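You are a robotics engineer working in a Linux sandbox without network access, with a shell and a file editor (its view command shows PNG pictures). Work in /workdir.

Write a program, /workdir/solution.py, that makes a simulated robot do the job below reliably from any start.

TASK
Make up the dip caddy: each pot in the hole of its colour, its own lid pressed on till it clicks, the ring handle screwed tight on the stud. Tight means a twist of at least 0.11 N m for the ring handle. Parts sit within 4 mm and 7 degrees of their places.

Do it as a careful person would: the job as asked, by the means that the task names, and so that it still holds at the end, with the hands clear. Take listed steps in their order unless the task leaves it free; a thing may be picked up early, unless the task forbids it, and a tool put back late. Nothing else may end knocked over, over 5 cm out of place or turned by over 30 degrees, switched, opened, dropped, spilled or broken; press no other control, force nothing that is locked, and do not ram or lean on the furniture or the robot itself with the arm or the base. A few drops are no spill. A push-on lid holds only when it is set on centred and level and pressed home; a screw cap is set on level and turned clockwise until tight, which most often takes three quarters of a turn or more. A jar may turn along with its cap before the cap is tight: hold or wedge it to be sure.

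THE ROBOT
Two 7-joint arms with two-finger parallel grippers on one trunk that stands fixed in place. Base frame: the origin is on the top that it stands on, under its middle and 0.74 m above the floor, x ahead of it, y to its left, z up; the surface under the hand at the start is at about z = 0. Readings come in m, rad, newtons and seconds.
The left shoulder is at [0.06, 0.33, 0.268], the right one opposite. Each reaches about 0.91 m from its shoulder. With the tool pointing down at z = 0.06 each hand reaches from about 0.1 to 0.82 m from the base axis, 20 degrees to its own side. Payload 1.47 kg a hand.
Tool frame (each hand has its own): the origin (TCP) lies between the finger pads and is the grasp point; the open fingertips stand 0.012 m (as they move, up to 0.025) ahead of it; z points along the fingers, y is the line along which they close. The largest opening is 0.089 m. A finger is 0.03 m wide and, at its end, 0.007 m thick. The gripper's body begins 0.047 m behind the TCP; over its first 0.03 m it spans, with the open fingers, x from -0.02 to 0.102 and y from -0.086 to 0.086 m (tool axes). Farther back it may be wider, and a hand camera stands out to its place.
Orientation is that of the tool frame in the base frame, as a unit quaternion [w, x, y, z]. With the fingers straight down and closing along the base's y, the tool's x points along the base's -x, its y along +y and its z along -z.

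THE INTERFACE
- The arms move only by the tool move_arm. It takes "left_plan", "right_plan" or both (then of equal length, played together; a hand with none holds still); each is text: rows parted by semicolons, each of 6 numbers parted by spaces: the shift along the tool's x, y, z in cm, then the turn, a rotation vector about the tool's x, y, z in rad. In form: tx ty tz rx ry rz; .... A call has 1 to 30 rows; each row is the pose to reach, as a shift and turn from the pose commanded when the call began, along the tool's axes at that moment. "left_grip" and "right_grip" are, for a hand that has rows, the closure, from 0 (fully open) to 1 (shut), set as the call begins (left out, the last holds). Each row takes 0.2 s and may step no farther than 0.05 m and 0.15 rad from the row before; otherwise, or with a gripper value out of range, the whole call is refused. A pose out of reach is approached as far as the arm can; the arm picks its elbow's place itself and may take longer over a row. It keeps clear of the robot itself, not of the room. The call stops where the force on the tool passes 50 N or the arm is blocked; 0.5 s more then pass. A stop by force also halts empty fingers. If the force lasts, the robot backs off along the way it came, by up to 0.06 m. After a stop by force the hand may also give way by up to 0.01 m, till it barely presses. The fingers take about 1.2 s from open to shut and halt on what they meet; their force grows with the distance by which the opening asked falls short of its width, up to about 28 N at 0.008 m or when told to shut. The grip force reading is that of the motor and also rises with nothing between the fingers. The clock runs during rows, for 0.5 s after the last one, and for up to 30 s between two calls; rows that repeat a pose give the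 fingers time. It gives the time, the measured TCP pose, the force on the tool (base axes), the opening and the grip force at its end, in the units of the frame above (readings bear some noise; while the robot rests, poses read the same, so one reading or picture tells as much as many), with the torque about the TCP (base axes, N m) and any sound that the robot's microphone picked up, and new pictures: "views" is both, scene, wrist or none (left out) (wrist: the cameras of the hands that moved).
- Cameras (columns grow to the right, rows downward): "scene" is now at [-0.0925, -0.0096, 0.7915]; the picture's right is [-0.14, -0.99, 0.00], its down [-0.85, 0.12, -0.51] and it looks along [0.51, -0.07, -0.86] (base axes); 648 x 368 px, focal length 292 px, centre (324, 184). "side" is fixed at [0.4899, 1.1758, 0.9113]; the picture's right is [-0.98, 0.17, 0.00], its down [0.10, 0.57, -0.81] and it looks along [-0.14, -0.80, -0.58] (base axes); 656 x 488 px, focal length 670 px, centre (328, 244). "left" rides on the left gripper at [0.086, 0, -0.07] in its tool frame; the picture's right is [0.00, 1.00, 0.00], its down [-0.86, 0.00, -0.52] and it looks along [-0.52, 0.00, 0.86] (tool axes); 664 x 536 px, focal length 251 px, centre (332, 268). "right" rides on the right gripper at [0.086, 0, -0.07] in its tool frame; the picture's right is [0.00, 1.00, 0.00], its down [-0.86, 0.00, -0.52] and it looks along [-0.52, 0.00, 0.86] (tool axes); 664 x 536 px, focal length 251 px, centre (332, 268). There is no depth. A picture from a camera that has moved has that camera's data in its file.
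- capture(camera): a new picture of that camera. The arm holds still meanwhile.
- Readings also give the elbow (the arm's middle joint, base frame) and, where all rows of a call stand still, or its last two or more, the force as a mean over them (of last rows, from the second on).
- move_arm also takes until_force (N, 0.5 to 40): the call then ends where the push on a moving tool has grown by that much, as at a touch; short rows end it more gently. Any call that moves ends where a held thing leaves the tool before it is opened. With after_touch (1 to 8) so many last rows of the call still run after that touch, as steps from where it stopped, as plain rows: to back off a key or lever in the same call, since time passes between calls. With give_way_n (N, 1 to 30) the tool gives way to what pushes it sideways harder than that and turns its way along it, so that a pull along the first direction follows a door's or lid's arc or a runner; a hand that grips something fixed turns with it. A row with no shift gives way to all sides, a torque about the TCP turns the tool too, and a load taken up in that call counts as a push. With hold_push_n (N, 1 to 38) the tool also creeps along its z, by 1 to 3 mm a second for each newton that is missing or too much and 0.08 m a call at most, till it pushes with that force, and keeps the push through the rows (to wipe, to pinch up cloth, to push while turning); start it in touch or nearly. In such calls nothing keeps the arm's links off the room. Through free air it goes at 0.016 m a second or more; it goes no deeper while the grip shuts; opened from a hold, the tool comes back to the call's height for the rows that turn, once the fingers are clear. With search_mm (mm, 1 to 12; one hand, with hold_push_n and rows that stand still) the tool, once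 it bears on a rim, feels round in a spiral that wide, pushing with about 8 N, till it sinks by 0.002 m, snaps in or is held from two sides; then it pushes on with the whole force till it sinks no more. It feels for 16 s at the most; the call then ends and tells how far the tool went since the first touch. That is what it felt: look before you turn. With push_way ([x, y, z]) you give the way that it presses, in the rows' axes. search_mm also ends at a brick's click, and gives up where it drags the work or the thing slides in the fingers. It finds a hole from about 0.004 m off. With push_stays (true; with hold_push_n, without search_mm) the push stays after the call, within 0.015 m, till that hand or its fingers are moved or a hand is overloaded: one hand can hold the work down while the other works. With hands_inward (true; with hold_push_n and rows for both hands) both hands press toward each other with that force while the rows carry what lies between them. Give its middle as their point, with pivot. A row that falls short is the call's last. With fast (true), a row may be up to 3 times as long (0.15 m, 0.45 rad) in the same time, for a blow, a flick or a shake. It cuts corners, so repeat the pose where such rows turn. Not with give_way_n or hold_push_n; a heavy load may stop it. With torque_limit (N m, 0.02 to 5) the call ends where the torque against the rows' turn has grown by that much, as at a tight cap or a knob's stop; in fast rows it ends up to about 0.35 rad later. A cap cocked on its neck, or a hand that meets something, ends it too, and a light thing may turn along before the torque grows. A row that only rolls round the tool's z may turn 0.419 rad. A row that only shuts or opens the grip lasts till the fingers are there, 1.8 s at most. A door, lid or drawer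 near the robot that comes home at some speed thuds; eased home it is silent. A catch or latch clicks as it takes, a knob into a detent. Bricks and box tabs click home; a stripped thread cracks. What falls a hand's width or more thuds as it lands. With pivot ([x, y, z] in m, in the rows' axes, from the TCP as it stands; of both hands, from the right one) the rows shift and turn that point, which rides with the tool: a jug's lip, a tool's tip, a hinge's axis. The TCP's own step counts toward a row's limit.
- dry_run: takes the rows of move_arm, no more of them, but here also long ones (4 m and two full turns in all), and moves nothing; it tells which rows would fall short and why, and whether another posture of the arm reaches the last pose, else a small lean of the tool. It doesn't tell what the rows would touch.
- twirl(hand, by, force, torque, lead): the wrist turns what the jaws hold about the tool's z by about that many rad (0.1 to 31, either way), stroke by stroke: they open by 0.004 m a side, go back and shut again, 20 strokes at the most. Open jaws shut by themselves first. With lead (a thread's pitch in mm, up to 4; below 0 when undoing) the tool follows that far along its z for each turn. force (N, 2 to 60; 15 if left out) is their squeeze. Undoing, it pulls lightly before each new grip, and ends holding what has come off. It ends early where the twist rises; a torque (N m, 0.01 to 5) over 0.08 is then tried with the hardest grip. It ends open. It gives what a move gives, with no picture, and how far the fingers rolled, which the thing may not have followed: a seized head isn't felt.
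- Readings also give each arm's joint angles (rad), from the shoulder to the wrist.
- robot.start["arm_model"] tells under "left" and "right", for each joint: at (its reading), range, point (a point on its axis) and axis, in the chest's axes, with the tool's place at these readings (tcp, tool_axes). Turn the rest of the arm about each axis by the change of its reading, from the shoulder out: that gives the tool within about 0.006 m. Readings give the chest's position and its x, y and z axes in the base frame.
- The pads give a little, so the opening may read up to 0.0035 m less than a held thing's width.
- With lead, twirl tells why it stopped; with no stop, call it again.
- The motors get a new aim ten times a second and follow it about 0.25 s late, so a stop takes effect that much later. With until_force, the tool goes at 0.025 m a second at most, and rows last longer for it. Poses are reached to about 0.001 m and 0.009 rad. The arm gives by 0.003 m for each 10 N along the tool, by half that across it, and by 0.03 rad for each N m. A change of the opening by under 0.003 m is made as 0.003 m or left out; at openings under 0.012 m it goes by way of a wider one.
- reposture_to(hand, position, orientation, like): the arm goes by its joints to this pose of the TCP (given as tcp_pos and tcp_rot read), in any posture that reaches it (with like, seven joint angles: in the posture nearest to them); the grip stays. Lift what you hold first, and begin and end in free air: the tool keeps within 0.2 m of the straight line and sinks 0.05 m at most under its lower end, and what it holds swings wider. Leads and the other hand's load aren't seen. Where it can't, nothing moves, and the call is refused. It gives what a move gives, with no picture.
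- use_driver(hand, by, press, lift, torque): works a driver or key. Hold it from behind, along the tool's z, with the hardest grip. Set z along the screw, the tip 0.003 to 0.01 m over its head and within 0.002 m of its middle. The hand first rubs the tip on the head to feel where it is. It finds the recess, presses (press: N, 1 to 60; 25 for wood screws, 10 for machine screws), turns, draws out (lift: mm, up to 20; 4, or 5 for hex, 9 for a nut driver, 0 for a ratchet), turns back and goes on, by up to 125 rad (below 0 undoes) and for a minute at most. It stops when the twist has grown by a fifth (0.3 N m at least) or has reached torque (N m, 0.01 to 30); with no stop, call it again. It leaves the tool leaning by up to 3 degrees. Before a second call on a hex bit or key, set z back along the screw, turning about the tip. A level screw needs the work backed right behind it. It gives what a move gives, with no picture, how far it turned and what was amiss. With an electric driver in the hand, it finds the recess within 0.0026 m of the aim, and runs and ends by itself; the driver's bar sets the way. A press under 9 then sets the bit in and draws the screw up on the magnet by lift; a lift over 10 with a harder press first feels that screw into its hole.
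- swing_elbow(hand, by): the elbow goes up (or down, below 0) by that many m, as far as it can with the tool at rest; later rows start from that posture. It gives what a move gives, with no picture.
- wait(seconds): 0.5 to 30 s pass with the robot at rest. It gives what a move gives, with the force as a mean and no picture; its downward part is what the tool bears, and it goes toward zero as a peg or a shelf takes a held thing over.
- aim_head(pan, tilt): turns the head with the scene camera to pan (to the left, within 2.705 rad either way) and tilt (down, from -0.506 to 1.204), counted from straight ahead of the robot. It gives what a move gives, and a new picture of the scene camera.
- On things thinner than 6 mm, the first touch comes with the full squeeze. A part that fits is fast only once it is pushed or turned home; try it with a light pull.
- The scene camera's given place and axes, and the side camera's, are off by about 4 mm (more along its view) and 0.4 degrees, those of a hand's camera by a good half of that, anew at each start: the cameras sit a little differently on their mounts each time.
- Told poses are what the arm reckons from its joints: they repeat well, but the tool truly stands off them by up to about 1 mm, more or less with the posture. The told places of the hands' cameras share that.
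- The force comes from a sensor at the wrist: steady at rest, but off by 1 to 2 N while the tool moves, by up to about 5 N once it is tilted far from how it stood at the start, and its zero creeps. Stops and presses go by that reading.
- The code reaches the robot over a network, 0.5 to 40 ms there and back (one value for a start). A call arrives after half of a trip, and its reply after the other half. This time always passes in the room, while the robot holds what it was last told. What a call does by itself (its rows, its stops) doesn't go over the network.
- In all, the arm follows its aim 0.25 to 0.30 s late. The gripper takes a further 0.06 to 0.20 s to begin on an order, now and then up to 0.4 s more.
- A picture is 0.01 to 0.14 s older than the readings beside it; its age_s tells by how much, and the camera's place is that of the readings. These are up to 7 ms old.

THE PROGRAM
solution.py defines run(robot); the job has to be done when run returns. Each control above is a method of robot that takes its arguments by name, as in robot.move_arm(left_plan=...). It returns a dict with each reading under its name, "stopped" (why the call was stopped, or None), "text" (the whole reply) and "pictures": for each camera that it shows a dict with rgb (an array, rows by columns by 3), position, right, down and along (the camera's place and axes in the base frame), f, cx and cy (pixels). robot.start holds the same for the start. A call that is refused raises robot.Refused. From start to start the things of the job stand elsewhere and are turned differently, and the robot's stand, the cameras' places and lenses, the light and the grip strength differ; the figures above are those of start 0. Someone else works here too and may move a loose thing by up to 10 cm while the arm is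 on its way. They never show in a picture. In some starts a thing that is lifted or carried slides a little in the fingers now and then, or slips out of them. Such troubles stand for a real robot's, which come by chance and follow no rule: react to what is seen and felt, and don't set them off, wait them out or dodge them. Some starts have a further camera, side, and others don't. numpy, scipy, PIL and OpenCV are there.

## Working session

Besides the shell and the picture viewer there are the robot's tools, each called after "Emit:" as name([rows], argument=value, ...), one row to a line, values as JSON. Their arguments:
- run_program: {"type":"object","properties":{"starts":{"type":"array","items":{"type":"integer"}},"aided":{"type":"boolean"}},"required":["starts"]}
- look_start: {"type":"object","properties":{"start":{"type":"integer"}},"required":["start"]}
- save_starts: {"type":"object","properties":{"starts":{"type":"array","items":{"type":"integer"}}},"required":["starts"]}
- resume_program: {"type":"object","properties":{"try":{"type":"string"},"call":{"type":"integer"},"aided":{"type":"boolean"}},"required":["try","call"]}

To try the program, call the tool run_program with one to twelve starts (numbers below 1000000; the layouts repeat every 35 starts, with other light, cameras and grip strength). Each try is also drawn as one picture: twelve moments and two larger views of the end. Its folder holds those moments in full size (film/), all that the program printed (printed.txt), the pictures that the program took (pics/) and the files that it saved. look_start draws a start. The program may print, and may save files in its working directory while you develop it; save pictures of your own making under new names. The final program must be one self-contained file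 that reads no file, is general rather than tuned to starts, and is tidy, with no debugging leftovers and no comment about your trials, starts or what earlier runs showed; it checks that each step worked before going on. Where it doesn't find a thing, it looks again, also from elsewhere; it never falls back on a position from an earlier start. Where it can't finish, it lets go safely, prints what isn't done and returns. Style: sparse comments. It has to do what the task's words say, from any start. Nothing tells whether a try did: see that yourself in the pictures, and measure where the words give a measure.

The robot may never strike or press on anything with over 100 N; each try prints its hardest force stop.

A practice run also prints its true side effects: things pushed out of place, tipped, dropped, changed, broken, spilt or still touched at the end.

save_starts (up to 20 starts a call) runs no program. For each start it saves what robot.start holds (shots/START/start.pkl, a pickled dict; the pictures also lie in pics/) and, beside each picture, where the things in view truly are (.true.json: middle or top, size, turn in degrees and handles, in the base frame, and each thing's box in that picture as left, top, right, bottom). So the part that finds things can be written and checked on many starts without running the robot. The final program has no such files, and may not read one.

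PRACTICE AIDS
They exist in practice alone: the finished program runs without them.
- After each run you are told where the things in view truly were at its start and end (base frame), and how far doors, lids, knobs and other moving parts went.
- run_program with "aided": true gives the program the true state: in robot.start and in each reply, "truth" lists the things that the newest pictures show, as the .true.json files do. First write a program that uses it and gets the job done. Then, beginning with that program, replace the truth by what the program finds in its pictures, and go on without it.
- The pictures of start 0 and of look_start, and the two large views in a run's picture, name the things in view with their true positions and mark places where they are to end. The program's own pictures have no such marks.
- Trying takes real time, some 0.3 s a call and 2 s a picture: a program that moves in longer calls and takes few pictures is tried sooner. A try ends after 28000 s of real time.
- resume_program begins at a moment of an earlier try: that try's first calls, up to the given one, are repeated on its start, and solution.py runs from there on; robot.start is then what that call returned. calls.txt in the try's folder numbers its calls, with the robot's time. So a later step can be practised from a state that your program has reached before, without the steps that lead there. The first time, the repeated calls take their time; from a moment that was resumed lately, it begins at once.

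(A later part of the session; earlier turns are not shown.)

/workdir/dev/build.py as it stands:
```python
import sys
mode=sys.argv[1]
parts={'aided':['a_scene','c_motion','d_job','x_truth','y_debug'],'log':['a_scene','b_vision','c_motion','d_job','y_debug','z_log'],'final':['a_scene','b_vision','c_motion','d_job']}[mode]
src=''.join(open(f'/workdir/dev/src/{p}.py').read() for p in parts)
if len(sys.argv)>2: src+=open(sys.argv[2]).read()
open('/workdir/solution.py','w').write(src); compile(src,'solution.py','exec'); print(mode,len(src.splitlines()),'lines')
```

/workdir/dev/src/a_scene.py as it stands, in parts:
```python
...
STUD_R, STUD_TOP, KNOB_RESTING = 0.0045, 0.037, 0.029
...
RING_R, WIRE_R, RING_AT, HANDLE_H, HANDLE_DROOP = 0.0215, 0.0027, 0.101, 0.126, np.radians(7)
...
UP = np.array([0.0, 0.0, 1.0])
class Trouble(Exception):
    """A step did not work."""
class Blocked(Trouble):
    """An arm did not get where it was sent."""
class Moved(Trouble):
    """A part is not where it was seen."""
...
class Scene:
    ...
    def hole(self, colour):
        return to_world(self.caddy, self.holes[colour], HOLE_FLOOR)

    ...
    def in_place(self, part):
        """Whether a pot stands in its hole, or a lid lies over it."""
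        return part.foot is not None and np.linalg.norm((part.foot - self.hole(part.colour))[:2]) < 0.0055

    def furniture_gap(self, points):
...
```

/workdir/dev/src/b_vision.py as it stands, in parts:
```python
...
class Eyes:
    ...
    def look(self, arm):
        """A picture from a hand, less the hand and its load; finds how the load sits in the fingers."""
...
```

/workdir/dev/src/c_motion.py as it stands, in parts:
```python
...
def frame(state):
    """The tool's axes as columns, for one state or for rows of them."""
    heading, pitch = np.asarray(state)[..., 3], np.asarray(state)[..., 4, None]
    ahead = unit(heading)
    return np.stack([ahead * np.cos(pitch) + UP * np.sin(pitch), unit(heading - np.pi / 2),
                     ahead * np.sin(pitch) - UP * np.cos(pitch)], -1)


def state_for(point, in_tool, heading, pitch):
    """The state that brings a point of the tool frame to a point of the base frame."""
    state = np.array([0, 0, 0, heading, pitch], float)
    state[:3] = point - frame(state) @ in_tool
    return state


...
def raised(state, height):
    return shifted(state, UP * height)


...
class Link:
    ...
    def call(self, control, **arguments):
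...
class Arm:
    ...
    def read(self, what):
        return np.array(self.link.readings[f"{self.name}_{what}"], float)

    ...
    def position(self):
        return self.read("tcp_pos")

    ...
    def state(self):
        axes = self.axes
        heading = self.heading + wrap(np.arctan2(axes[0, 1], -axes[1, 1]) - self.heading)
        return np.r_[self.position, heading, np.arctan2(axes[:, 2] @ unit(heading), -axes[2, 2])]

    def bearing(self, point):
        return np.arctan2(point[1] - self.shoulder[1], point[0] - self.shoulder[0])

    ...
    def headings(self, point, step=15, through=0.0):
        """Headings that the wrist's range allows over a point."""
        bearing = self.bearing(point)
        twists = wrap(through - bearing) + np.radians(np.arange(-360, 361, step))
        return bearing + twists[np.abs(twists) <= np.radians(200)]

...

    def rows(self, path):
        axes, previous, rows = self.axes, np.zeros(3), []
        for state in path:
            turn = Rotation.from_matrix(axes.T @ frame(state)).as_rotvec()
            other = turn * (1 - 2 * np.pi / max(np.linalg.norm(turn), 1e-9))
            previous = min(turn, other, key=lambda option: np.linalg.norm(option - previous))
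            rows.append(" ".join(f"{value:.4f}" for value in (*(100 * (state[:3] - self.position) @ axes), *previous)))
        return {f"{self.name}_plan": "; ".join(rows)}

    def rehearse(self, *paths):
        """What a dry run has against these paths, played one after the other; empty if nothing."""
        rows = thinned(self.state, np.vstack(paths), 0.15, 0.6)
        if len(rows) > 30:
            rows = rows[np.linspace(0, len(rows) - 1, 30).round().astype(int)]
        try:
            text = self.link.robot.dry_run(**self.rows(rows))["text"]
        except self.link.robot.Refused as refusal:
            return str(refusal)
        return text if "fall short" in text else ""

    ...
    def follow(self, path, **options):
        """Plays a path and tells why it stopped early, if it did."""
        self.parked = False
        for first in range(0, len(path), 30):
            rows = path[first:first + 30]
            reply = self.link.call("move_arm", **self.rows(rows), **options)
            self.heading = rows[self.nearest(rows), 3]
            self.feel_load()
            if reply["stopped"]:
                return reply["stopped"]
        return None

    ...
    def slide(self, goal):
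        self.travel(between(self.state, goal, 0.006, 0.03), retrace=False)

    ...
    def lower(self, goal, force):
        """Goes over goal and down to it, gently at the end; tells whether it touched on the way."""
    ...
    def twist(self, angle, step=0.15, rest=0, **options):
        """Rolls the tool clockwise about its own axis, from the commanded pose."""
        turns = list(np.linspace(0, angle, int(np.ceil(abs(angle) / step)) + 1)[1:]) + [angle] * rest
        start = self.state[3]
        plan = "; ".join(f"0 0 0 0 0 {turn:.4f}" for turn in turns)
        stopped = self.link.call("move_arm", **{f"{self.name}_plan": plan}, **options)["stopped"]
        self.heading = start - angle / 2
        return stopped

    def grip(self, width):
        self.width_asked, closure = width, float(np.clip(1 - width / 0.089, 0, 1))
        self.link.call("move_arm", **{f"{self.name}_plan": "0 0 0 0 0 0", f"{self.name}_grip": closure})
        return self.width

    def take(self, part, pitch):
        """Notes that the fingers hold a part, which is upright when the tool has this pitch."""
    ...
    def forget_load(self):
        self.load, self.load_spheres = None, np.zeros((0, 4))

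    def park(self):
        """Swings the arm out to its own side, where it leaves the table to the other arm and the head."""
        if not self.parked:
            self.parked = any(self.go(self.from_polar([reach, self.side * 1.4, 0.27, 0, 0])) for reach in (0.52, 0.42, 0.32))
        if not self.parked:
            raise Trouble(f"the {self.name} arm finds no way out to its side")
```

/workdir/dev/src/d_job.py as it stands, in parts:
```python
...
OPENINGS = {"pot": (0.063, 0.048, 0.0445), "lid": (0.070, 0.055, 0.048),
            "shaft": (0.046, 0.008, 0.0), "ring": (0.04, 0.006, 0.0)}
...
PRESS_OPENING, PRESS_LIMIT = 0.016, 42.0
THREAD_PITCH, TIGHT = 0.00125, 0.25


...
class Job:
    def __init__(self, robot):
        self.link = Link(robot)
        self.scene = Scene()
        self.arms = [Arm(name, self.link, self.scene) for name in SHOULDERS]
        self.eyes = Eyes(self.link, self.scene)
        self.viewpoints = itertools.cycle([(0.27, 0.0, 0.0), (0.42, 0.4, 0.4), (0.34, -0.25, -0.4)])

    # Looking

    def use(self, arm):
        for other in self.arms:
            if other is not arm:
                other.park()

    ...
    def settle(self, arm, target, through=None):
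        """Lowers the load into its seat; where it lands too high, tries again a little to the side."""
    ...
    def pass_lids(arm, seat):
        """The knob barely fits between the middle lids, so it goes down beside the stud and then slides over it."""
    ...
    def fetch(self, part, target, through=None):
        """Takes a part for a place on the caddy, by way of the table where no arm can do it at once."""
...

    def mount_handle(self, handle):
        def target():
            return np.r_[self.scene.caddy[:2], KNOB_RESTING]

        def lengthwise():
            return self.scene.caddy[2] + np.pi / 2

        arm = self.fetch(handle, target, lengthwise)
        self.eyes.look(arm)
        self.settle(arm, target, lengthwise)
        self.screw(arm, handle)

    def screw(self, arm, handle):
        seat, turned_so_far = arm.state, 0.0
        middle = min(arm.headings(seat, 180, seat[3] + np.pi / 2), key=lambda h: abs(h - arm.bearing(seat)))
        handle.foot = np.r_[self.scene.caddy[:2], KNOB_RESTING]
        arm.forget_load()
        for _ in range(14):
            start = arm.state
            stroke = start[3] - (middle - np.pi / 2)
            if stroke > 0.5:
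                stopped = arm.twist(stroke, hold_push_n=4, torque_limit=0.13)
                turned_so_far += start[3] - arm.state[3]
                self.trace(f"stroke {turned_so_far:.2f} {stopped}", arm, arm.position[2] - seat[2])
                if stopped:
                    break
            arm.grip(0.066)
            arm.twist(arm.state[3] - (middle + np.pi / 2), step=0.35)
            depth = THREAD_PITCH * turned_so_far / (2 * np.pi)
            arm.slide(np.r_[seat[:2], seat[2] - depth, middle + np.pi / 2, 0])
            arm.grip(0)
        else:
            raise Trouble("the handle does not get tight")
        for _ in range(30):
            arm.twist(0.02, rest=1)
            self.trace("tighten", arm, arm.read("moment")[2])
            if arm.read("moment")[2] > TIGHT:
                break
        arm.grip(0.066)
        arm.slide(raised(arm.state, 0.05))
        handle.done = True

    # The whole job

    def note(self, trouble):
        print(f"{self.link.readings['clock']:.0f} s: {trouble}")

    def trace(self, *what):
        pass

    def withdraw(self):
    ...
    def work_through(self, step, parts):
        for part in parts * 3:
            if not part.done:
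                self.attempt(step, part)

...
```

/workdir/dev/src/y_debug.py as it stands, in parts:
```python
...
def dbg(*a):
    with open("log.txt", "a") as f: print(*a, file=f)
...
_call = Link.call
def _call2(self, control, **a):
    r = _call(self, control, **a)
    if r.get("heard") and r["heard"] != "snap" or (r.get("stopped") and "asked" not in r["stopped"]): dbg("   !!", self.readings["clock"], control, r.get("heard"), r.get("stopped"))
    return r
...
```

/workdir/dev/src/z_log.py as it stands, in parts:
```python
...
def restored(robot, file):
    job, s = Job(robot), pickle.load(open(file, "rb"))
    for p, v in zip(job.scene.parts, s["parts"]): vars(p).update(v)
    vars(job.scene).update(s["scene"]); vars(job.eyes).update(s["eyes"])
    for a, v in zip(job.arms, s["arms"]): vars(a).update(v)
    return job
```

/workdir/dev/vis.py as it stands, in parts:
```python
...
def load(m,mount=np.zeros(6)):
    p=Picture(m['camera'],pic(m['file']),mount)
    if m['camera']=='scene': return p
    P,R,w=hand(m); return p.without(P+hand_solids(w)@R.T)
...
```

```bash
cd /workdir && grep -H "LOST" runs/*/log.txt runs/*/printed.txt 2>/dev/null | cut -c1-160 | head -30
python3 - <<'E'
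import re
p='/workdir/dev/src/d_job.py'; s=open(p).read()
a=s.index("    def mount_handle(self, handle):"); b=s.index("    # The whole job")
s=s[:a]+'''    def mount_handle(self, handle):
        def target():
            return np.r_[self.scene.caddy[:2], KNOB_RESTING]

        def lengthwise():
            return self.scene.caddy[2] + np.pi / 2

        if not self.scene.in_place(handle):
            arm = self.fetch(handle, target, lengthwise)
            self.eyes.look(arm)
            self.settle(arm, target, lengthwise)
            arm.forget_load()
            handle.foot, handle.yaw, self.screwed = target(), arm.state[3], 0.0
        arm = self.worker
        try:
            self.screw(arm, handle)
        finally:
            arm.grip(RING_FREE)
            arm.slide(raised(arm.state, 0.05))

    def screw(self, arm, handle):
        if not any(self.half_turn(arm, handle, 1) for _ in range(9)):
            self.screwed = min(self.screwed, THREAD_ANGLE)
            raise Trouble(f"{handle} turns without getting tight")
        if self.screwed < THREAD_ANGLE / 2:
            for _ in range(int(self.screwed / np.pi) + 1):
                self.half_turn(arm, handle, -1)
            self.screwed = 0.0
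            raise Trouble(f"{handle} jammed on the thread and was undone")
        for _ in range(40):
            arm.twist(0.012, rest=1)
            handle.yaw = arm.state[3]
            self.trace("tighten", arm, arm.read("moment")[2])
            if arm.read("moment")[2] > TIGHT:
                handle.done = True
                return
        raise Trouble(f"{handle} does not get tight")

    def half_turn(self, arm, handle, way):
        """Takes the ring anew, centred over the stud, and turns it clockwise (way 1) or back; tells if it resisted."""
        top = handle.foot + UP * (HANDLE_H - THREAD_PITCH * np.clip(self.screwed, 0, THREAD_ANGLE) / (2 * np.pi))
        start = min(arm.headings(top, 180, handle.yaw), key=lambda heading: abs(heading - way * np.pi / 2 - arm.bearing(top)))
        arm.grip(RING_FREE)
        arm.slide(np.r_[top, arm.state[3], 0])
        arm.twist(arm.state[3] - start, step=0.35)
        arm.slide(np.r_[top, start, 0])
        if abs(arm.grip(0) - OPENINGS["ring"][1]) > 0.0025:
            handle.foot = None if self.screwed < 1 else handle.foot
            raise Moved(f"the fingers did not shut on {handle}")
        stopped = arm.twist(way * np.pi, hold_push_n=4, torque_limit=0.12 if way > 0 else 2 * TIGHT)
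        handle.yaw = arm.state[3]
        self.screwed += start - handle.yaw
        self.trace(f"stroke {self.screwed:.2f} {stopped}", arm, arm.position[2] - top[2])
        if stopped and "torque" not in stopped:
            raise Blocked(f"the {arm.name} hand could not turn: {stopped}")
        return bool(stopped)

'''+s[b:]
s=s.replace("THREAD_PITCH, TIGHT = 0.00125, 0.25\n","THREAD_PITCH, THREAD_ANGLE, TIGHT, RING_FREE = 0.00125, 6 * np.pi, 0.25, 0.066\n")
s=s.replace('''(0.34, -0.25, -0.4)])
''','''(0.34, -0.25, -0.4)])
        self.worker, self.screwed = None, 0.0
''')
s=s.replace('''    def use(self, arm):
        for other''','''    def use(self, arm):
        self.worker = arm
        for other''')
open(p,'w').write(s)
p='/workdir/dev/src/a_scene.py'; s=open(p).read()
s=s.replace('''        """Whether a pot stands in its hole, or a lid lies over it."""
        return part.foot is not None and np.linalg.norm((part.foot - self.hole(part.colour))[:2]) < 0.0055
''','''        """Whether a pot stands in its hole, a lid lies over it, or the handle is on the stud."""
        place = self.caddy if part.kind == "handle" else self.hole(part.colour)
        return part.foot is not None and np.linalg.norm((part.foot - place)[:2]) < 0.0055
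''')
open(p,'w').write(s)
p='/workdir/dev/src/c_motion.py'; s=open(p).read()
s=s.replace("np.linspace(0, angle, int(np.ceil(abs(angle) / step)) + 1)[1:]","np.linspace(0, angle, int(abs(angle) / step) + 2)[1:]")
open(p,'w').write(s)
E
python3 dev/build.py log; ls runs/015_start5/states; sed -n 318,330p runs/015_start5/calls.txt; cat /tmp/e.py
```

```text
runs/014_start30/log.txt:   LOST the yellow lid [ 0.275 -0.4    0.086] 0.0481
runs/015_start7/log.txt:   LOST the white lid [ 0.352 -0.178  0.083] 0.048
runs/012_start3/printed.txt:   LOST the green pot [0.363 0.194 0.105] 0.0444
runs/013_start12/printed.txt:   LOST the green lid [ 0.302 -0.273  0.105] 0.048
log 1698 lines
318 472.5 s move_arm
319 474.0 s move_arm
320 475.1 s move_arm
321 475.1 s capture
322 475.2 s dry_run
323 477.6 s move_arm
324 477.6 s capture
325 481.4 s move_arm
326 486.1 s move_arm
327 488.2 s move_arm
328 490.6 s move_arm
329 491.3 s move_arm
330 493.1 s move_arm


def run(robot):
    job = Job(robot); arm = job.arms[0]; L = job.link
    print(robot.start["text"][:900])
    r = L.robot.capture(camera="left"); print([(t["centre"], t["tilt"]) for t in r["truth"] if "mustard" in t["name"]])
    for w in (0.0445, 0.042):
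        print(arm.grip(w), arm.read("gripper_force"), arm.read("force"), arm.position)
        r = L.robot.capture(camera="left"); print([(t["centre"], t["tilt"]) for t in r["truth"] if "mustard" in t["name"]])ls: cannot access 'runs/015_start5/states': No such file or directory
```

```bash
cd /workdir && ls runs/020_start8/states | tail -3; awk '$2>440 && $2<526' runs/020_start8/calls.txt; sed -n 118,130p runs/020_start8/log.txt
```

```text
0365.8_brown_lid.pkl
0407.2_yellow_lid.pkl
0441.0_ring_handle.pkl
313 440.3 s move_arm
314 441.0 s move_arm
315 441.5 s dry_run
316 448.1 s move_arm
317 448.8 s move_arm
318 448.9 s dry_run
319 448.9 s dry_run
320 449.8 s move_arm
321 456.4 s move_arm
322 458.1 s move_arm
323 458.1 s capture
324 459.3 s dry_run
325 459.3 s dry_run
326 460.1 s move_arm
327 460.1 s capture
328 465.1 s move_arm
329 466.5 s move_arm
330 467.6 s move_arm
331 467.7 s dry_run
332 470.6 s move_arm
333 470.6 s capture
334 474.4 s move_arm
335 475.8 s move_arm
336 476.7 s move_arm
337 477.1 s dry_run
338 477.1 s dry_run
339 479.2 s move_arm
340 479.3 s capture
341 484.4 s move_arm
342 485.7 s move_arm
343 487.0 s move_arm
344 487.2 s dry_run
345 492.1 s move_arm
346 492.1 s capture
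347 496.2 s move_arm
348 497.9 s move_arm
349 499.1 s move_arm
350 499.1 s dry_run
351 499.1 s dry_run
352 500.5 s move_arm
353 504.0 s move_arm
354 504.0 s capture
355 509.0 s move_arm
356 510.6 s move_arm
357 511.7 s move_arm
358 511.7 s capture
359 511.8 s dry_run
360 514.1 s move_arm
361 514.1 s capture
362 514.2 s dry_run
363 518.8 s move_arm
364 521.5 s move_arm
365 524.0 s move_arm
366 525.5 s move_arm
   find the ring handle True [ 0.4041 -0.0299  0.0158] moved [ 0.4  0.8 -0. ] err [-0.6  1.7  0. ] tilt 97
468 took the ring handle left r 0.49 twist -81 pitch 0 w 0.0081 dry 72 real 483
   load the ring handle moved [ 0.3 -0.2 -0.4] err [0.5 1.  0.2] tilt 97
   find the ring handle True [ 0.4112 -0.1223  0.0158] moved [ 0.8 -0.8 -0. ] err [ 0.9 -0.1  0. ] tilt 97
487 took the ring handle left r 0.51 twist -9 pitch 48 w 0.0081 dry 75 real 499
   load the ring handle moved [ 0.3 -0.2  1.4] err [-3.  -1.9 -1.5] tilt 0
   find the ring handle True [ 0.3434  0.3713 -0.    ] moved [ 3.3  1.8 -0. ] err [ 0.4  0.3 -0. ] tilt 0
512 took the ring handle left r 0.28 twist -78 pitch 0 w 0.0056 dry 78 real 518
   load the ring handle moved [-0.3 -0.5  0.1] err [ 1.  -0.6  0. ] tilt 1
   load the ring handle moved [0. 0. 0.] err [ 0.4  0.1 -0.4] tilt 0
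   caddy [-0.   0.1  0.4] err [0.4 0.3]
   524 handle down -0.0004 F [ 0.4 -1.3 -2.4] M [ 0.1  -0.03  0.  ]
   536 stroke 3.14 None -0.0003 F [-1.1  5.8  4.6] M [0.14 0.   0.02]
```

```bash
cd /workdir && cat > /tmp/e.py <<'E'


def run(robot):
    job = restored(robot, "/workdir/runs/020_start8/states/0441.0_ring_handle.pkl")
    arm, h = job.arms[0], job.scene.handle
    job.worker = arm; arm.parked = False; job.arms[1].parked = True
    arm.heading = arm.bearing(arm.position) + arm.side * arm.read("joint angles")[6]
    h.lying = False; h.foot = arm.position - HANDLE_H * UP; h.yaw = arm.state[3]
    arm.take(h, 0.0); arm.width_asked = 0
    tgt = np.r_[job.scene.caddy[:2], KNOB_RESTING]
    st = state_for(tgt, arm.load_foot, arm.state[3], 0.0)
    job.pass_lids(arm, st)
    st = state_for(tgt, arm.load_foot, arm.state[3], np.radians(9))
    arm.slide(raised(st, 0.0125))
    dbg("touch", arm.lower(raised(st, -0.006), 3.0), arm.position[2] - st[2], arm.read("force"))
    arm.forget_load()
    way = arm.state[3] - arm.bearing(arm.state)
    dbg("twist now", way)
    s0 = arm.state[3]
    stopped = arm.twist(min(np.pi, way + 3.3), hold_push_n=4, torque_limit=0.12)
    dbg("tilted stroke", stopped, s0 - arm.state[3], arm.read("force"), arm.read("moment"), arm.state)
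    r = job.link.call("capture", camera="left"); dbg([t for t in r["truth"] if "handle" in t["name"]])
    job.screwed = s0 - arm.state[3]
    h.foot, h.yaw = tgt, arm.state[3]
    job.work_through(job.mount_handle, [h])
    dbg("done", h.done)
    arm.park()
E
python3 dev/build.py log /tmp/e.py
```

```text
log 1725 lines
```

Emit:
resume_program(try="020_start8", call=361, aided=true)

```text
start 8: the program crashed; ended at 559 s after 53 calls; force stops 0; side effects: none; picture: runs/022_start8/film.png
truly, at the start (base frame, m): black dip caddy middle [0.29, 0.15, 0.019], turned -90.0 degrees; garlic dip pot middle [0.266, 0.478, 0.02], turned 9.0 degrees; hot dip pot middle [0.066, 0.137, 0.02], turned -61.0 degrees; herb dip pot middle [0.399, 0.427, 0.02], turned -87.0 degrees; almond dip pot middle [0.287, 0.387, 0.02], turned -36.0 degrees; gravy dip pot middle [0.433, 0.242, 0.02], turned 149.0 degrees; mustard dip pot middle [0.502, 0.465, 0.02], turned -69.0 degrees; white dip lid middle [0.103, -0.032, 0.005], turned -130.0 degrees; red dip lid middle [0.197, -0.183, 0.005], turned 11.0 degrees; green dip lid middle [0.301, -0.053, 0.005], turned -117.0 degrees; orange dip lid middle [0.401, -0.093, 0.005], turned -91.0 degrees; brown dip lid middle [0.407, -0.288, 0.005], turned 118.0 degrees; yellow dip lid middle [0.451, -0.187, 0.005], turned 130.0 degrees; ring handle middle [0.435, 0.023, 0.01], turned 151.0 degrees; leaflet middle [0.593, 0.189, 0.133], turned -92.0 degrees
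truly, at the end (base frame, m): black dip caddy middle [0.291, 0.151, 0.019], turned -90.0 degrees; garlic dip pot middle [0.335, 0.232, 0.026], turned -48.0 degrees; hot dip pot middle [0.336, 0.151, 0.026], turned -19.0 degrees; herb dip pot middle [0.336, 0.07, 0.026], turned -147.0 degrees; almond dip pot middle [0.247, 0.23, 0.026], turned -76.0 degrees; gravy dip pot middle [0.246, 0.151, 0.026], turned 149.0 degrees; mustard dip pot middle [0.247, 0.072, 0.026], turned -129.0 degrees; white dip lid middle [0.335, 0.232, 0.044], turned -130.0 degrees; red dip lid middle [0.336, 0.151, 0.044], turned 52.0 degrees; green dip lid middle [0.336, 0.07, 0.044], turned -97.0 degrees; orange dip lid middle [0.247, 0.23, 0.044], turned -71.0 degrees; brown dip lid middle [0.246, 0.151, 0.044], turned 158.0 degrees; yellow dip lid middle [0.247, 0.072, 0.044], turned 170.0 degrees; ring handle middle [0.291, 0.151, 0.092], turned 135.0 degrees; leaflet middle [0.593, 0.189, 0.133], turned -92.0 degrees
Traceback (most recent call last):
  File "solution.py", line 1725, in run
    arm.park()
    ~~~~~~~~^^
  File "solution.py", line 1058, in park
    raise Trouble(f"the {self.name} arm finds no way out to its side")
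<run_path>.Trouble: the left arm finds no way out to its side
```

```bash
cd /workdir; cat runs/022_start8/log.txt | cut -c1-330; cat runs/022_start8/dry.txt 2>/dev/null | cut -c1-250
```

```text
touch True 0.0026075257369907456 [-0.3 -0.3  0.8]
twist now -0.9649367167412382
tilted stroke None 2.3444994502908365 [-0.7  0.3  0.8] [-0.03 -0.03  0.01] [ 0.2905      0.1701      0.1551     -3.91529578 -0.11056149]
[{'name': 'ring handle', 'centre': [0.291, 0.16, 0.093], 'size': [0.05, 0.032, 0.126], 'yaw': 136.0, 'tilt': 9, 'foot_top_z': [0.027, 0.16]}]
TROUBLE 532 s: move_arm was refused: row 1 steps farther than a row can; nothing moved
TROUBLE 542 s: move_arm was refused: row 1 steps farther than a row can; nothing moved
TROUBLE 547 s: move_arm was refused: row 1 steps farther than a row can; nothing moved
TROUBLE 551 s: move_arm was refused: row 1 steps farther than a row can; nothing moved
   BLOCKED 554 the left hand did not get there: it fell short goal r 0.29 b -38 z 0.15 tw -132 p 0
TROUBLE 556 s: the left hand did not get there: it fell short
   BLOCKED 557 the left hand did not get there: it fell short goal r 0.29 b -38 z 0.15 tw -132 p 0
TROUBLE 559 s: the left hand did not get there: it fell short
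done False
559 left r 0.52 b 80 z 0.27 tw 0 p 0 ow 1, 2, 3, 4, 5, 6 (row 1: the arm would meet the robot's body; short by 0.077 m and 0.506 rad; another posture of the arm reaches the last pose)
559 left r 0.52 b 80 z 0.27 tw 0 p 0 ow 1, 2, 3, 4, 5, 6 (row 1: the arm would meet the robot's body; short by 0.078 m and 0.506 rad; another posture of the arm reaches the last pose)
559 left r 0.52 b 80 z 0.27 tw 0 p 0 ow 1, 2, 3, 4, 5, 6 (row 1: the arm would meet the robot's body; short by 0.107 m and 0.506 rad; another posture of the arm reaches the last pose)
559 left r 0.52 b 80 z 0.27 tw 0 p 0 ow 1, 2, 3, 4, 5, 6, 7 (row 1: the arm would meet the robot's body; short by 0.072 m and 0.0 rad; another posture of the arm reaches the last pose)
559 left r 0.42 b 80 z 0.27 tw 0 p 0 ow 1, 2, 3, 4, 5, 6 (row 1: the arm would meet the robot's body; short by 0.072 m and 0.489 rad; another posture of the arm reaches the last pose)
559 left r 0.42 b 80 z 0.27 tw 0 p 0 ow 1, 2, 3, 4, 5, 6 (row 1: the arm would meet the robot's body; short by 0.073 m and 0.489 rad; another posture of the arm reaches the last pose)
559 left r 0.42 b 80 z 0.27 tw 0 p 0 ow 1, 2, 3, 4, 5, 6, 7 (row 1: the arm would meet the robot's body; short by 0.072 m and 0.0 rad; another posture of the arm reaches the last pose)
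559 left r 0.42 b 80 z 0.27 tw 0 p 0 ow 1, 2, 3, 4, 5, 6 (row 1: the arm would meet the robot's body; short by 0.103 m and 0.506 rad; another posture of the arm reaches the last pose)
559 left r 0.32 b 80 z 0.27 tw 0 p 0 ow 1, 2, 3, 4, 5, 6 (row 1: the arm would meet the robot's body; short by 0.069 m and 0.506 rad; another posture of the arm reaches the last pose)
559 left r 0.32 b 80 z 0.27 tw 0 p 0 ow 1, 2, 3, 4, 5, 6 (row 1: the arm would meet the robot's body; short by 0.07 m and 0.506 rad; another posture of the arm reaches the last pose)
559 left r 0.32 b 80 z 0.27 tw 0 p 0 ow 1, 2, 3, 4, 5, 6 (row 1: the arm would meet the robot's body; short by 0.069 m and 0.506 rad; another posture of the arm reaches the last pose)
559 left r 0.32 b 80 z 0.27 tw 0 p 0 ow 1, 2, 3, 4, 5, 6 (row 1: the arm would meet the robot's body; short by 0.071 m and 0.506 rad; another posture of the arm reaches the last pose)
```

View /workdir/runs/022_start8/film.png

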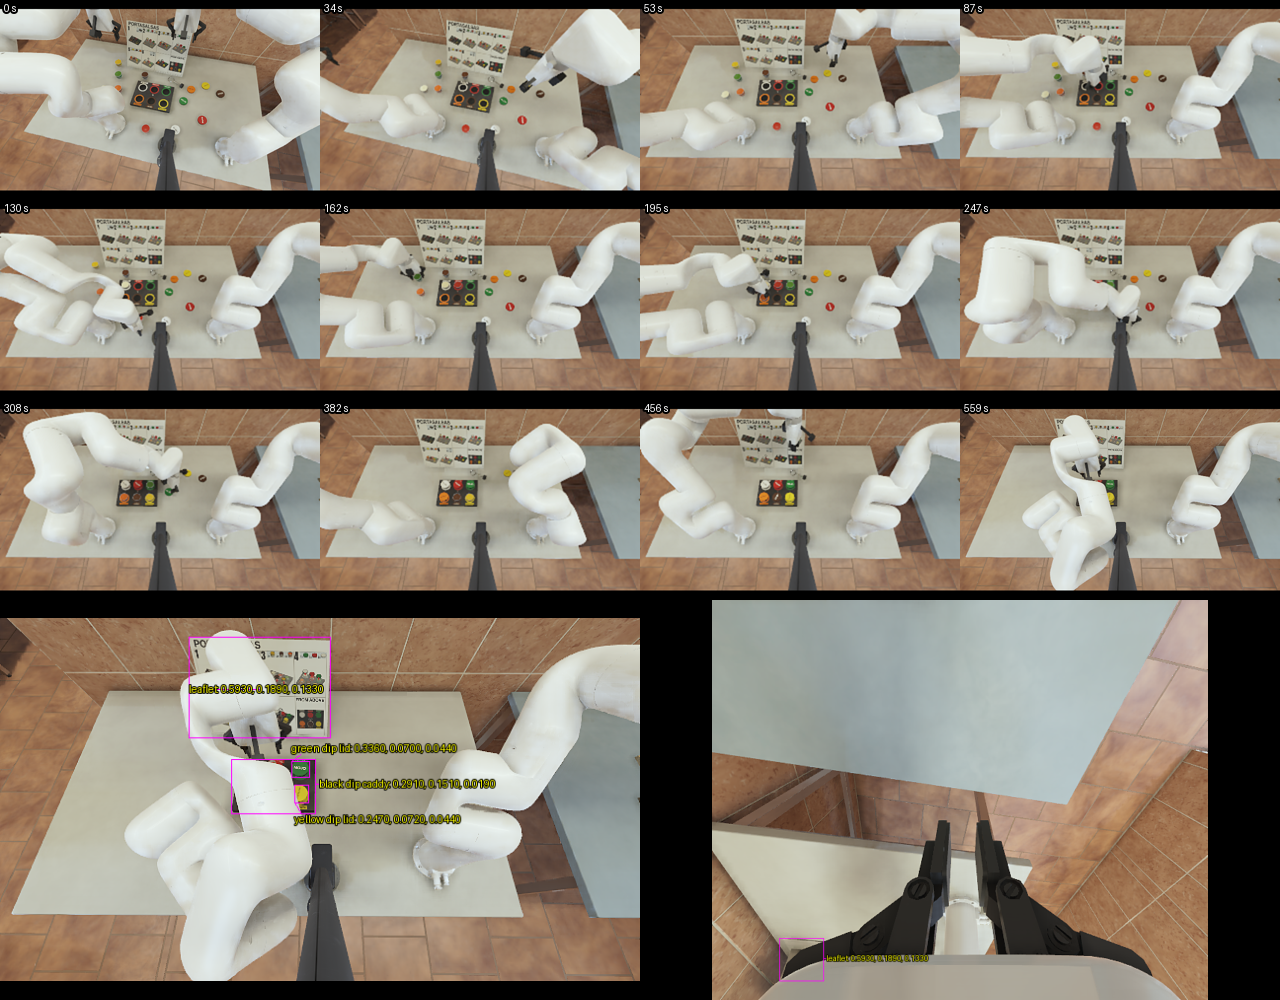

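```bash
cd /workdir && python3 - <<'E'
p='/workdir/dev/src/c_motion.py'; s=open(p).read()
old=s[s.index("    def rows(self, path):"):s.index("    def rehearse(self")]
new='''    def rows(self, path, lead_in=False):
        """The plan for a path; a lead-in parts the first step where the tool has been pushed askew."""
        axes, rows = self.axes, [np.zeros(6)]
        for state in path:
            turn = Rotation.from_matrix(axes.T @ frame(state)).as_rotvec()
            other = turn * (1 - 2 * np.pi / max(np.linalg.norm(turn), 1e-9))
            turn = min(turn, other, key=lambda option: np.linalg.norm(option - rows[-1][3:]))
            rows.append(np.r_[100 * (state[:3] - self.position) @ axes, turn])
        parts = 1 + lead_in * int(max(np.linalg.norm(rows[1][:3]) / 4.9, np.linalg.norm(rows[1][3:]) / 0.145))
        rows = [*np.linspace(rows[0], rows[1], parts + 1)[1:], *rows[2:]]
        return {f"{self.name}_plan": "; ".join(" ".join(f"{value:.4f}" for value in row) for row in rows)}

'''
s=s.replace(old,new)
s=s.replace('''        for first in range(0, len(path), 30):
            rows = path[first:first + 30]
            reply = self.link.call("move_arm", **self.rows(rows), **options)''','''        for first in range(0, len(path), 27):
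            rows = path[first:first + 27]
            reply = self.link.call("move_arm", **self.rows(rows, lead_in=True), **options)''')
open(p,'w').write(s)
p='/workdir/dev/src/y_debug.py'; s=open(p).read()
s=s.replace('''    r = _call(self, control, **a)
''','''    try: r = _call(self, control, **a)
    except Trouble as t:
        dbg("   REFUSED", t, str(a)[:300]); raise
    for n in ("left", "right"):
        if f"{n}_plan" in a or a.get("hand") == n: open("moves.txt", "a").write(f"{r['clock']:.1f} {n} rows {a.get(n + '_plan', '').count(';') + 1} tcp {r[n + '_tcp_pos']} q {r[n + '_joint angles']} elbow {r[n + '_elbow']} F {r[n + '_force']} w {r[n + '_width']} {r['stopped'] or ''}\\n")
''')
open(p,'w').write(s)
E
python3 dev/build.py log /tmp/e.py; python3 - <<'E'
import pickle
s=pickle.load(open('/workdir/shots/0/start.pkl','rb'))
for n in ('left','right'):
    m=s['arm_model'][n]
    print(n,{k:(v if k!='joints' else [(j['at'],j['range']) for j in v]) for k,v in m.items()})
E
```

```text
log 1732 lines
left {'at': [1.06221, -0.36181, -0.38327, 2.10749, -0.13561, 1.37497, -2.41414], 'range': [[-3.05433, 3.05433], [-2.02458, 2.05949], [-3.05433, 3.05433], [-0.05236, 3.15905], [-3.05433, 3.05433], [-1.65806, 3.10669], [-3.05433, 3.05433]], 'point': [[0.06, 0.33, 0.0], [0.06, 0.33, 0.0], [0.0095, 0.4206, 0.2741], [0.0488, 0.3904, 0.2913], [0.3177, 0.1646, 0.2995], [0.3177, 0.1646, 0.2995], [0.3743, 0.1142, 0.2024]], 'axis': [[0.0, 0.0, -1.0], [0.8734, 0.487, 0.0], [0.1724, -0.3092, -0.9353], [0.6397, 0.7571, -0.1324], [-0.7319, 0.6526, 0.196], [0.6656, 0.7463, 0.0002], [0.0009, -0.0011, 1.0]], 'slides': [False, False, False, False, False, False, False], 'tcp': [0.3742, 0.1143, 0.0526], 'tool_axes': [[-1.0, 0.0009, 0.0009], [0.0009, 1.0, 0.0011], [-0.0009, 0.0011, -1.0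]]}
right {'at': [1.33361, -0.67893, -0.75468, 2.14047, -0.44611, 1.53606, -2.42304], 'range': [[-3.05433, 3.05433], [-2.02458, 2.05949], [-3.05433, 3.05433], [-0.05236, 3.15905], [-3.05433, 3.05433], [-1.65806, 3.10669], [-3.05433, 3.05433]], 'point': [[0.06, -0.33, 0.0], [0.06, -0.33, 0.0], [0.0168, -0.5088, 0.2281], [0.0587, -0.4884, 0.2521], [0.3402, -0.2866, 0.3102], [0.3402, -0.2866, 0.3102], [0.3975, -0.2367, 0.2132]], 'axis': [[0.0, 0.0, 1.0], [-0.972, 0.235, 0.0], [-0.1476, -0.6104, 0.7782], [-0.5829, 0.6893, 0.4302], [0.7524, 0.6578, -0.0345], [-0.6582, 0.7529, -0.0011], [0.001, -0.0007, -1.0]], 'slides': [False, False, False, False, False, False, False], 'tcp': [0.3977, -0.2368, 0.0634], 'tool_axes': [[-1.0, 0.0001, -0.001], [0.0001, 1.0, -0.0007], [0.001, -0.0007, -1.0]]}
```

Emit:
resume_program(try="020_start8", call=361, aided=true)

```text
start 8: the program ran to its end; ended at 627 s after 63 calls; force stops 0; side effects: none; picture: runs/023_start8/film.png
truly, at the start (base frame, m): black dip caddy middle [0.29, 0.15, 0.019], turned -90.0 degrees; garlic dip pot middle [0.266, 0.478, 0.02], turned 9.0 degrees; hot dip pot middle [0.066, 0.137, 0.02], turned -61.0 degrees; herb dip pot middle [0.399, 0.427, 0.02], turned -87.0 degrees; almond dip pot middle [0.287, 0.387, 0.02], turned -36.0 degrees; gravy dip pot middle [0.433, 0.242, 0.02], turned 149.0 degrees; mustard dip pot middle [0.502, 0.465, 0.02], turned -69.0 degrees; white dip lid middle [0.103, -0.032, 0.005], turned -130.0 degrees; red dip lid middle [0.197, -0.183, 0.005], turned 11.0 degrees; green dip lid middle [0.301, -0.053, 0.005], turned -117.0 degrees; orange dip lid middle [0.401, -0.093, 0.005], turned -91.0 degrees; brown dip lid middle [0.407, -0.288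, 0.005], turned 118.0 degrees; yellow dip lid middle [0.451, -0.187, 0.005], turned 130.0 degrees; ring handle middle [0.435, 0.023, 0.01], turned 151.0 degrees; leaflet middle [0.593, 0.189, 0.133], turned -92.0 degrees
truly, at the end (base frame, m): black dip caddy middle [0.29, 0.15, 0.019], turned -90.0 degrees; garlic dip pot middle [0.335, 0.231, 0.026], turned -48.0 degrees; hot dip pot middle [0.335, 0.15, 0.026], turned -19.0 degrees; herb dip pot middle [0.336, 0.069, 0.026], turned -147.0 degrees; almond dip pot middle [0.248, 0.23, 0.026], turned -77.0 degrees; gravy dip pot middle [0.247, 0.148, 0.026], turned 149.0 degrees; mustard dip pot middle [0.248, 0.07, 0.026], turned -129.0 degrees; white dip lid middle [0.335, 0.231, 0.044], turned -130.0 degrees; red dip lid middle [0.335, 0.15, 0.044], turned 51.0 degrees; green dip lid middle [0.336, 0.069, 0.044], turned -97.0 degrees; orange dip lid middle [0.248, 0.23, 0.044], turned -71.0 degrees; brown dip lid middle [0.247, 0.148, 0.044], turned 158.0 degrees; yellow dip lid middle [0.248, 0.07, 0.044], turned 170.0 degrees; ring handle middle [0.29, 0.15, 0.088], turned 135.0 degrees
```

```bash
cd /workdir && cat runs/023_start8/log.txt | cut -c1-200; cat runs/023_start8/moves.txt | cut -c1-220 | head -40
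```

```text
touch True 0.004207525736990736 [-0.4 -0.1  0. ]
twist now -0.9626882250111761
tilted stroke None 2.3538398184164877 [-0.7  0.1  3.8] [-0.02 -0.01  0.  ] [ 0.2907      0.1698      0.155      -3.92333659 -0.11016614]
[{'name': 'ring handle', 'centre': [0.291, 0.16, 0.093], 'size': [0.05, 0.032, 0.126], 'yaw': 136.0, 'tilt': 9, 'foot_top_z': [0.027, 0.16]}]
   542 stroke 5.50 None -0.0001 F [-4.5  5.8  5.2] M [-0.08 -0.1   0.02]
   554 stroke 8.65 None -0.0008 F [-4.5  0.4  4.3] M [ 0.02 -0.04  0.02]
   567 stroke 11.80 None -0.0005 F [-0.8  1.4  2.6] M [ 0.07 -0.01  0.01]
   580 stroke 14.95 None -0.0007 F [-1.2  0.2  3.4] M [ 0.12 -0.02  0.02]
   592 stroke 18.10 None -0.0007 F [-2.2  0.6  3.4] M [ 0.03 -0.07  0.02]
   604 stroke 21.05 stopped in row 21 (left hand): the torque grew by the amount asked; the commanded pose is now the measured one -0.0006 F [-0.1 -0.1  0.3] M [-0.01 -0.05 -0.18]
   605 tighten 0.1100 F [-0.4  0.   0.2] M [-0.01 -0.06  0.11]
   606 tighten 0.1800 F [-0.5 -0.3  0. ] M [ 0.02 -0.04  0.18]
   607 tighten 0.1800 F [-0.5  0.   0.3] M [-0.03 -0.05  0.18]
   608 tighten 0.1700 F [-0.7 -0.2  0.1] M [ 0.01 -0.08  0.17]
   609 tighten 0.1900 F [-0.8 -0.3  0.1] M [ 0.02 -0.09  0.19]
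   610 tighten 0.1800 F [-0.6 -0.2 -0.2] M [ 0.   -0.05  0.18]
   610 tighten 0.1900 F [-0.6 -0.1 -0.1] M [-0.01 -0.05  0.19]
   611 tighten 0.2000 F [-0.8 -0.2  0.1] M [ 0.02 -0.1   0.2 ]
   612 tighten 0.1900 F [-0.8  0.1  0.1] M [-0.03 -0.1   0.19]
   613 tighten 0.1900 F [-0.5  0.   0.3] M [-0.02 -0.04  0.19]
   614 tighten 0.1900 F [-0.5  0.   0.4] M [-0.02 -0.06  0.19]
   615 tighten 0.1800 F [-0.8  0.2  0.2] M [-0.05 -0.11  0.18]
   616 tighten 0.1800 F [-0.8  0.3  0.1] M [-0.05 -0.12  0.18]
   617 tighten 0.1900 F [-0.5 -0.2  0.1] M [ 0.01 -0.06  0.19]
   618 tighten 0.2300 F [-0.5 -0.1  0.1] M [-0.01 -0.06  0.23]
   619 tighten 0.5000 F [-0.9 -0.4  0.2] M [-0.01 -0.06  0.5 ]
done True
518.5 left rows 19 tcp [0.2906, 0.1288, 0.1676] q [1.749, -0.848, -0.941, 2.637, -0.709, 1.197, -0.255] elbow [0.1371, 0.5191, 0.485] F [-0.2, -0.1, -0.6] w 0.0056 
521.2 left rows 11 tcp [0.2908, 0.1505, 0.1669] q [1.669, -0.909, -0.916, 2.676, -0.726, 1.232, -0.29] elbow [0.1218, 0.5369, 0.4729] F [-0.3, -0.6, -0.9] w 0.0056 
522.2 left rows 2 tcp [0.2912, 0.1699, 0.1664] q [1.515, -1.119, -0.942, 2.777, -0.784, 1.203, -0.372] elbow [0.088, 0.582, 0.424] F [-0.5, -0.5, -0.1] w 0.0056 
524.0 left rows 12 tcp [0.2902, 0.1702, 0.1576] q [1.51, -1.108, -0.965, 2.793, -0.801, 1.176, -0.374] elbow [0.0879, 0.5809, 0.4249] F [-0.4, -0.1, 0.0] w 0.0056 stopped in row 7 (left hand): the force on the tool chang
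527.8 left rows 16 tcp [0.2907, 0.1698, 0.155] q [1.737, -1.44, -1.079, 2.758, -1.038, 1.471, -2.52] elbow [0.1531, 0.6059, 0.3308] F [-0.7, 0.1, 3.8] w 0.0056 
529.4 left rows 1 tcp [0.2904, 0.1698, 0.1545] q [1.735, -1.44, -1.079, 2.759, -1.038, 1.468, -2.515] elbow [0.1521, 0.6062, 0.3307] F [-0.6, -0.2, 0.4] w 0.0664 
530.3 left rows 2 tcp [0.2909, 0.1496, 0.1547] q [1.95, -1.251, -1.087, 2.648, -0.998, 1.511, -2.4] elbow [0.2028, 0.564, 0.3831] F [-0.8, -0.5, 0.0] w 0.0664 
534.6 left rows 18 tcp [0.2906, 0.1508, 0.1541] q [0.74, -0.525, -0.082, 2.747, -0.049, 0.927, 3.058] elbow [-0.0121, 0.4021, 0.548] F [-0.4, -0.3, 0.0] w 0.0664 
535.4 left rows 1 tcp [0.2905, 0.1498, 0.1553] q [0.742, -0.532, -0.075, 2.751, -0.052, 0.923, 3.065] elbow [-0.0142, 0.4031, 0.5468] F [-0.3, -0.7, -0.1] w 0.0664 
537.3 left rows 1 tcp [0.2906, 0.1498, 0.1553] q [0.742, -0.531, -0.075, 2.751, -0.052, 0.923, 3.065] elbow [-0.0142, 0.4031, 0.5468] F [-0.3, -0.7, -0.1] w 0.0056 
542.0 left rows 21 tcp [0.29, 0.1503, 0.1544] q [1.234, -0.621, -0.565, 2.74, -0.387, 0.981, 0.197] elbow [0.042, 0.466, 0.532] F [-4.5, 5.8, 5.2] w 0.0056 
544.0 left rows 1 tcp [0.2899, 0.1502, 0.1544] q [1.232, -0.623, -0.564, 2.742, -0.387, 0.981, 0.195] elbow [0.042, 0.467, 0.5322] F [-0.4, 0.0, 0.0] w 0.066 
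544.8 left rows 1 tcp [0.292, 0.149, 0.1533] q [1.236, -0.611, -0.569, 2.737, -0.386, 0.972, 0.192] elbow [0.0429, 0.4641, 0.5331] F [-0.3, -0.1, -0.1] w 0.066 
547.1 left rows 9 tcp [0.2914, 0.1498, 0.1529] q [0.616, -0.525, 0.045, 2.754, 0.03, 0.913, 3.0] elbow [-0.024, 0.3869, 0.5481] F [-0.6, -0.1, -0.5] w 0.066 
547.9 left rows 1 tcp [0.2907, 0.1499, 0.1542] q [0.62, -0.531, 0.044, 2.754, 0.03, 0.918, 2.997] elbow [-0.0251, 0.3881, 0.547] F [-0.1, 0.0, -0.2] w 0.066 
549.8 left rows 1 tcp [0.2906, 0.15, 0.154] q [0.62, -0.531, 0.044, 2.754, 0.03, 0.918, 2.997] elbow [-0.0251, 0.3881, 0.547] F [0.0, 0.0, -0.1] w 0.0056 
554.5 left rows 21 tcp [0.2902, 0.1501, 0.1531] q [1.122, -0.583, -0.459, 2.745, -0.305, 0.953, 0.117] elbow [0.028, 0.45, 0.5389] F [-4.5, 0.4, 4.3] w 0.0056 
556.5 left rows 1 tcp [0.2902, 0.1501, 0.153] q [1.122, -0.585, -0.459, 2.747, -0.307, 0.953, 0.115] elbow [0.0281, 0.4501, 0.5379] F [0.0, -0.2, 0.4] w 0.066 
557.2 left rows 1 tcp [0.2914, 0.1501, 0.1533] q [1.121, -0.579, -0.459, 2.744, -0.305, 0.951, 0.12] elbow [0.0281, 0.4489, 0.5391] F [0.1, -0.3, 0.3] w 0.066 
559.6 left rows 9 tcp [0.2914, 0.1501, 0.1525] q [0.494, -0.532, 0.169, 2.754, 0.108, 0.913, 2.925] elbow [-0.036, 0.3719, 0.5472] F [-0.3, -0.3, 0.2] w 0.066 
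560.3 left rows 1 tcp [0.2903, 0.1497, 0.1535] q [0.497, -0.538, 0.168, 2.756, 0.108, 0.918, 2.922] elbow [-0.0371, 0.373, 0.5459] F [-0.2, 0.1, 0.0] w 0.066 
562.1 left rows 1 tcp [0.2903, 0.1498, 0.1532] q [0.497, -0.538, 0.168, 2.756, 0.108, 0.918, 2.922] elbow [-0.0371, 0.373, 0.5459] F [0.2, 0.4, 0.1] w 0.0056 
566.8 left rows 21 tcp [0.2905, 0.1499, 0.1528] q [1.016, -0.557, -0.354, 2.749, -0.23, 0.935, 0.047] elbow [0.0158, 0.4349, 0.5432] F [-0.8, 1.4, 2.6] w 0.0056 
568.4 left rows 1 tcp [0.29, 0.15, 0.1512] q [1.016, -0.553, -0.353, 2.751, -0.229, 0.932, 0.049] elbow [0.0158, 0.4349, 0.5432] F [-0.1, -0.4, -0.2] w 0.0657 
569.1 left rows 1 tcp [0.2911, 0.1499, 0.1523] q [1.014, -0.559, -0.36, 2.752, -0.227, 0.929, 0.042] elbow [0.0161, 0.4359, 0.5428] F [-0.3, -0.3, 0.1] w 0.0657 
571.5 left rows 9 tcp [0.2913, 0.1499, 0.1531] q [0.389, -0.548, 0.276, 2.754, 0.178, 0.92, 2.861] elbow [-0.0471, 0.358, 0.544] F [-0.4, -0.2, 0.1] w 0.0657 
572.2 left rows 1 tcp [0.2903, 0.1501, 0.1527] q [0.393, -0.545, 0.269, 2.751, 0.18, 0.929, 2.848] elbow [-0.0449, 0.358, 0.5448] F [-0.3, -0.3, 0.2] w 0.0657 
574.2 left rows 1 tcp [0.2903, 0.15, 0.1526] q [0.393, -0.543, 0.269, 2.751, 0.18, 0.929, 2.847] elbow [-0.0449, 0.358, 0.5448] F [-0.5, -0.4, 0.2] w 0.0056 
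579.7 left rows 21 tcp [0.2903, 0.1498, 0.152] q [0.923, -0.541, -0.262, 2.752, -0.168, 0.923, -0.012] elbow [0.006, 0.4239, 0.5452] F [-1.2, 0.2, 3.4] w 0.0056 
581.5 left rows 1 tcp [0.2904, 0.1498, 0.1507] q [0.922, -0.538, -0.262, 2.754, -0.166, 0.918, -0.009] elbow [0.0061, 0.4231, 0.5459] F [-0.5, -0.6, 0.2] w 0.0657 
582.2 left rows 1 tcp [0.2902, 0.1512, 0.1518] q [0.92, -0.543, -0.262, 2.754, -0.168, 0.923, -0.01] elbow [0.005, 0.4241, 0.5452] F [-0.7, -0.5, 0.2] w 0.0657 
584.5 left rows 9 tcp [0.2906, 0.1506, 0.1524] q [0.312, -0.557, 0.349, 2.752, 0.232, 0.932, 2.805] elbow [-0.0529, 0.348, 0.5432] F [0.0, -0.4, 0.5] w 0.0657 
585.3 left rows 1 tcp [0.2905, 0.1508, 0.1522] q [0.314, -0.557, 0.347, 2.752, 0.23, 0.932, 2.801] elbow [-0.0529, 0.348, 0.5432] F [-0.1, -0.4, 0.5] w 0.0657 
587.0 left rows 1 tcp [0.2903, 0.1506, 0.1521] q [0.316, -0.557, 0.347, 2.752, 0.23, 0.932, 2.798] elbow [-0.0529, 0.348, 0.5432] F [-1.4, -1.3, 0.2] w 0.0056 
591.8 left rows 21 tcp [0.2907, 0.1496, 0.1513] q [0.855, -0.531, -0.194, 2.756, -0.126, 0.913, -0.052] elbow [-0.0011, 0.415, 0.5471] F [-2.2, 0.6, 3.4] w 0.0056 
593.3 left rows 1 tcp [0.2907, 0.1504, 0.1495] q [0.855, -0.529, -0.194, 2.759, -0.127, 0.908, -0.056] elbow [-0.0001, 0.415, 0.5469] F [-0.2, -0.2, 0.2] w 0.066 
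594.1 left rows 1 tcp [0.2904, 0.1497, 0.1517] q [0.855, -0.532, -0.192, 2.754, -0.126, 0.916, -0.054] elbow [-0.001, 0.4149, 0.547] F [-0.3, -0.2, 0.0] w 0.066 
596.4 left rows 9 tcp [0.2906, 0.1502, 0.1516] q [0.251, -0.569, 0.41, 2.752, 0.276, 0.937, 2.77] elbow [-0.0591, 0.339, 0.5409] F [-0.5, 0.0, 0.1] w 0.066 
597.1 left rows 1 tcp [0.2907, 0.15, 0.1517] q [0.251, -0.564, 0.415, 2.745, 0.267, 0.941, 2.77] elbow [-0.0578, 0.3379, 0.541] F [-0.5, -0.1, 0.1] w 0.066 
599.1 left rows 1 tcp [0.2907, 0.1499, 0.1516] q [0.251, -0.564, 0.415, 2.747, 0.267, 0.941, 2.77] elbow [-0.0578, 0.3379, 0.541] F [-0.6, -0.1, 0.2] w 0.0056 
```

```bash
cd /workdir && python3 - <<'E'
p='/workdir/dev/src/d_job.py'; s=open(p).read()
s=s.replace('''        start = min(arm.headings(top, 180, handle.yaw), key=lambda heading: abs(heading - way * np.pi / 2 - arm.bearing(top)))
''','''        end = arm.bearing(top) - way * np.pi / 2
        start = end + way * ((way * (handle.yaw - end) - 0.4) % np.pi + 0.4)
''')
s=s.replace("stopped = arm.twist(way * np.pi, hold_push_n=4,","stopped = arm.twist(start - end, hold_push_n=4,")
s=s.replace("for _ in range(int(self.screwed / np.pi) + 1):","for _ in range(int(self.screwed / np.pi) + 2):")
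open(p,'w').write(s)
import json,glob,numpy as np
v=[]
for f in glob.glob('/workdir/runs/0[12]*/meta.jsonl'):
    for l in open(f):
        r=json.loads(l)
        if r['camera'] in('left','right'): v.append(r['readings'][r['camera']+'_joint angles'])
v=np.array(v); print(len(v)); print(np.percentile(np.abs(v[:,2]),[50,75,90,95,99,100]))
E
tail -5 runs/022_start8/calls.txt; head -3 runs/022_start8/calls.txt
cat > /tmp/e.py <<'E'


def run(robot):
    job = restored(robot, "/workdir/runs/020_start8/states/0441.0_ring_handle.pkl")
    arm, h = job.arms[0], job.scene.handle
    job.worker = arm; arm.parked = False; job.arms[1].parked = True
    h.lying = False; h.foot = np.r_[job.scene.caddy[:2], KNOB_RESTING]
    arm.heading = arm.bearing(arm.position) - np.radians(132)
    dbg(arm.read("joint angles"), arm.read("elbow"), arm.state)
    for i in range(2):
        r = job.link.call("swing_elbow", hand="left", by=0.3)
        dbg(r["text"][:300]); dbg(arm.read("joint angles"), arm.read("elbow"), arm.state)
    try: arm.park()
    except Trouble as t: dbg(t)
    dbg(arm.read("joint angles"), arm.read("elbow"), arm.state)
E
python3 dev/build.py log /tmp/e.py
```

```text
2271
[0.503  0.9415 1.456  1.858  2.4568 2.894 ]
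406 559.1 s dry_run
407 559.1 s dry_run
408 559.2 s dry_run
409 559.2 s dry_run
410 559.2 s dry_run
1 0.8 s move_arm
2 1.6 s move_arm
3 1.6 s dry_run
log 1721 lines
```

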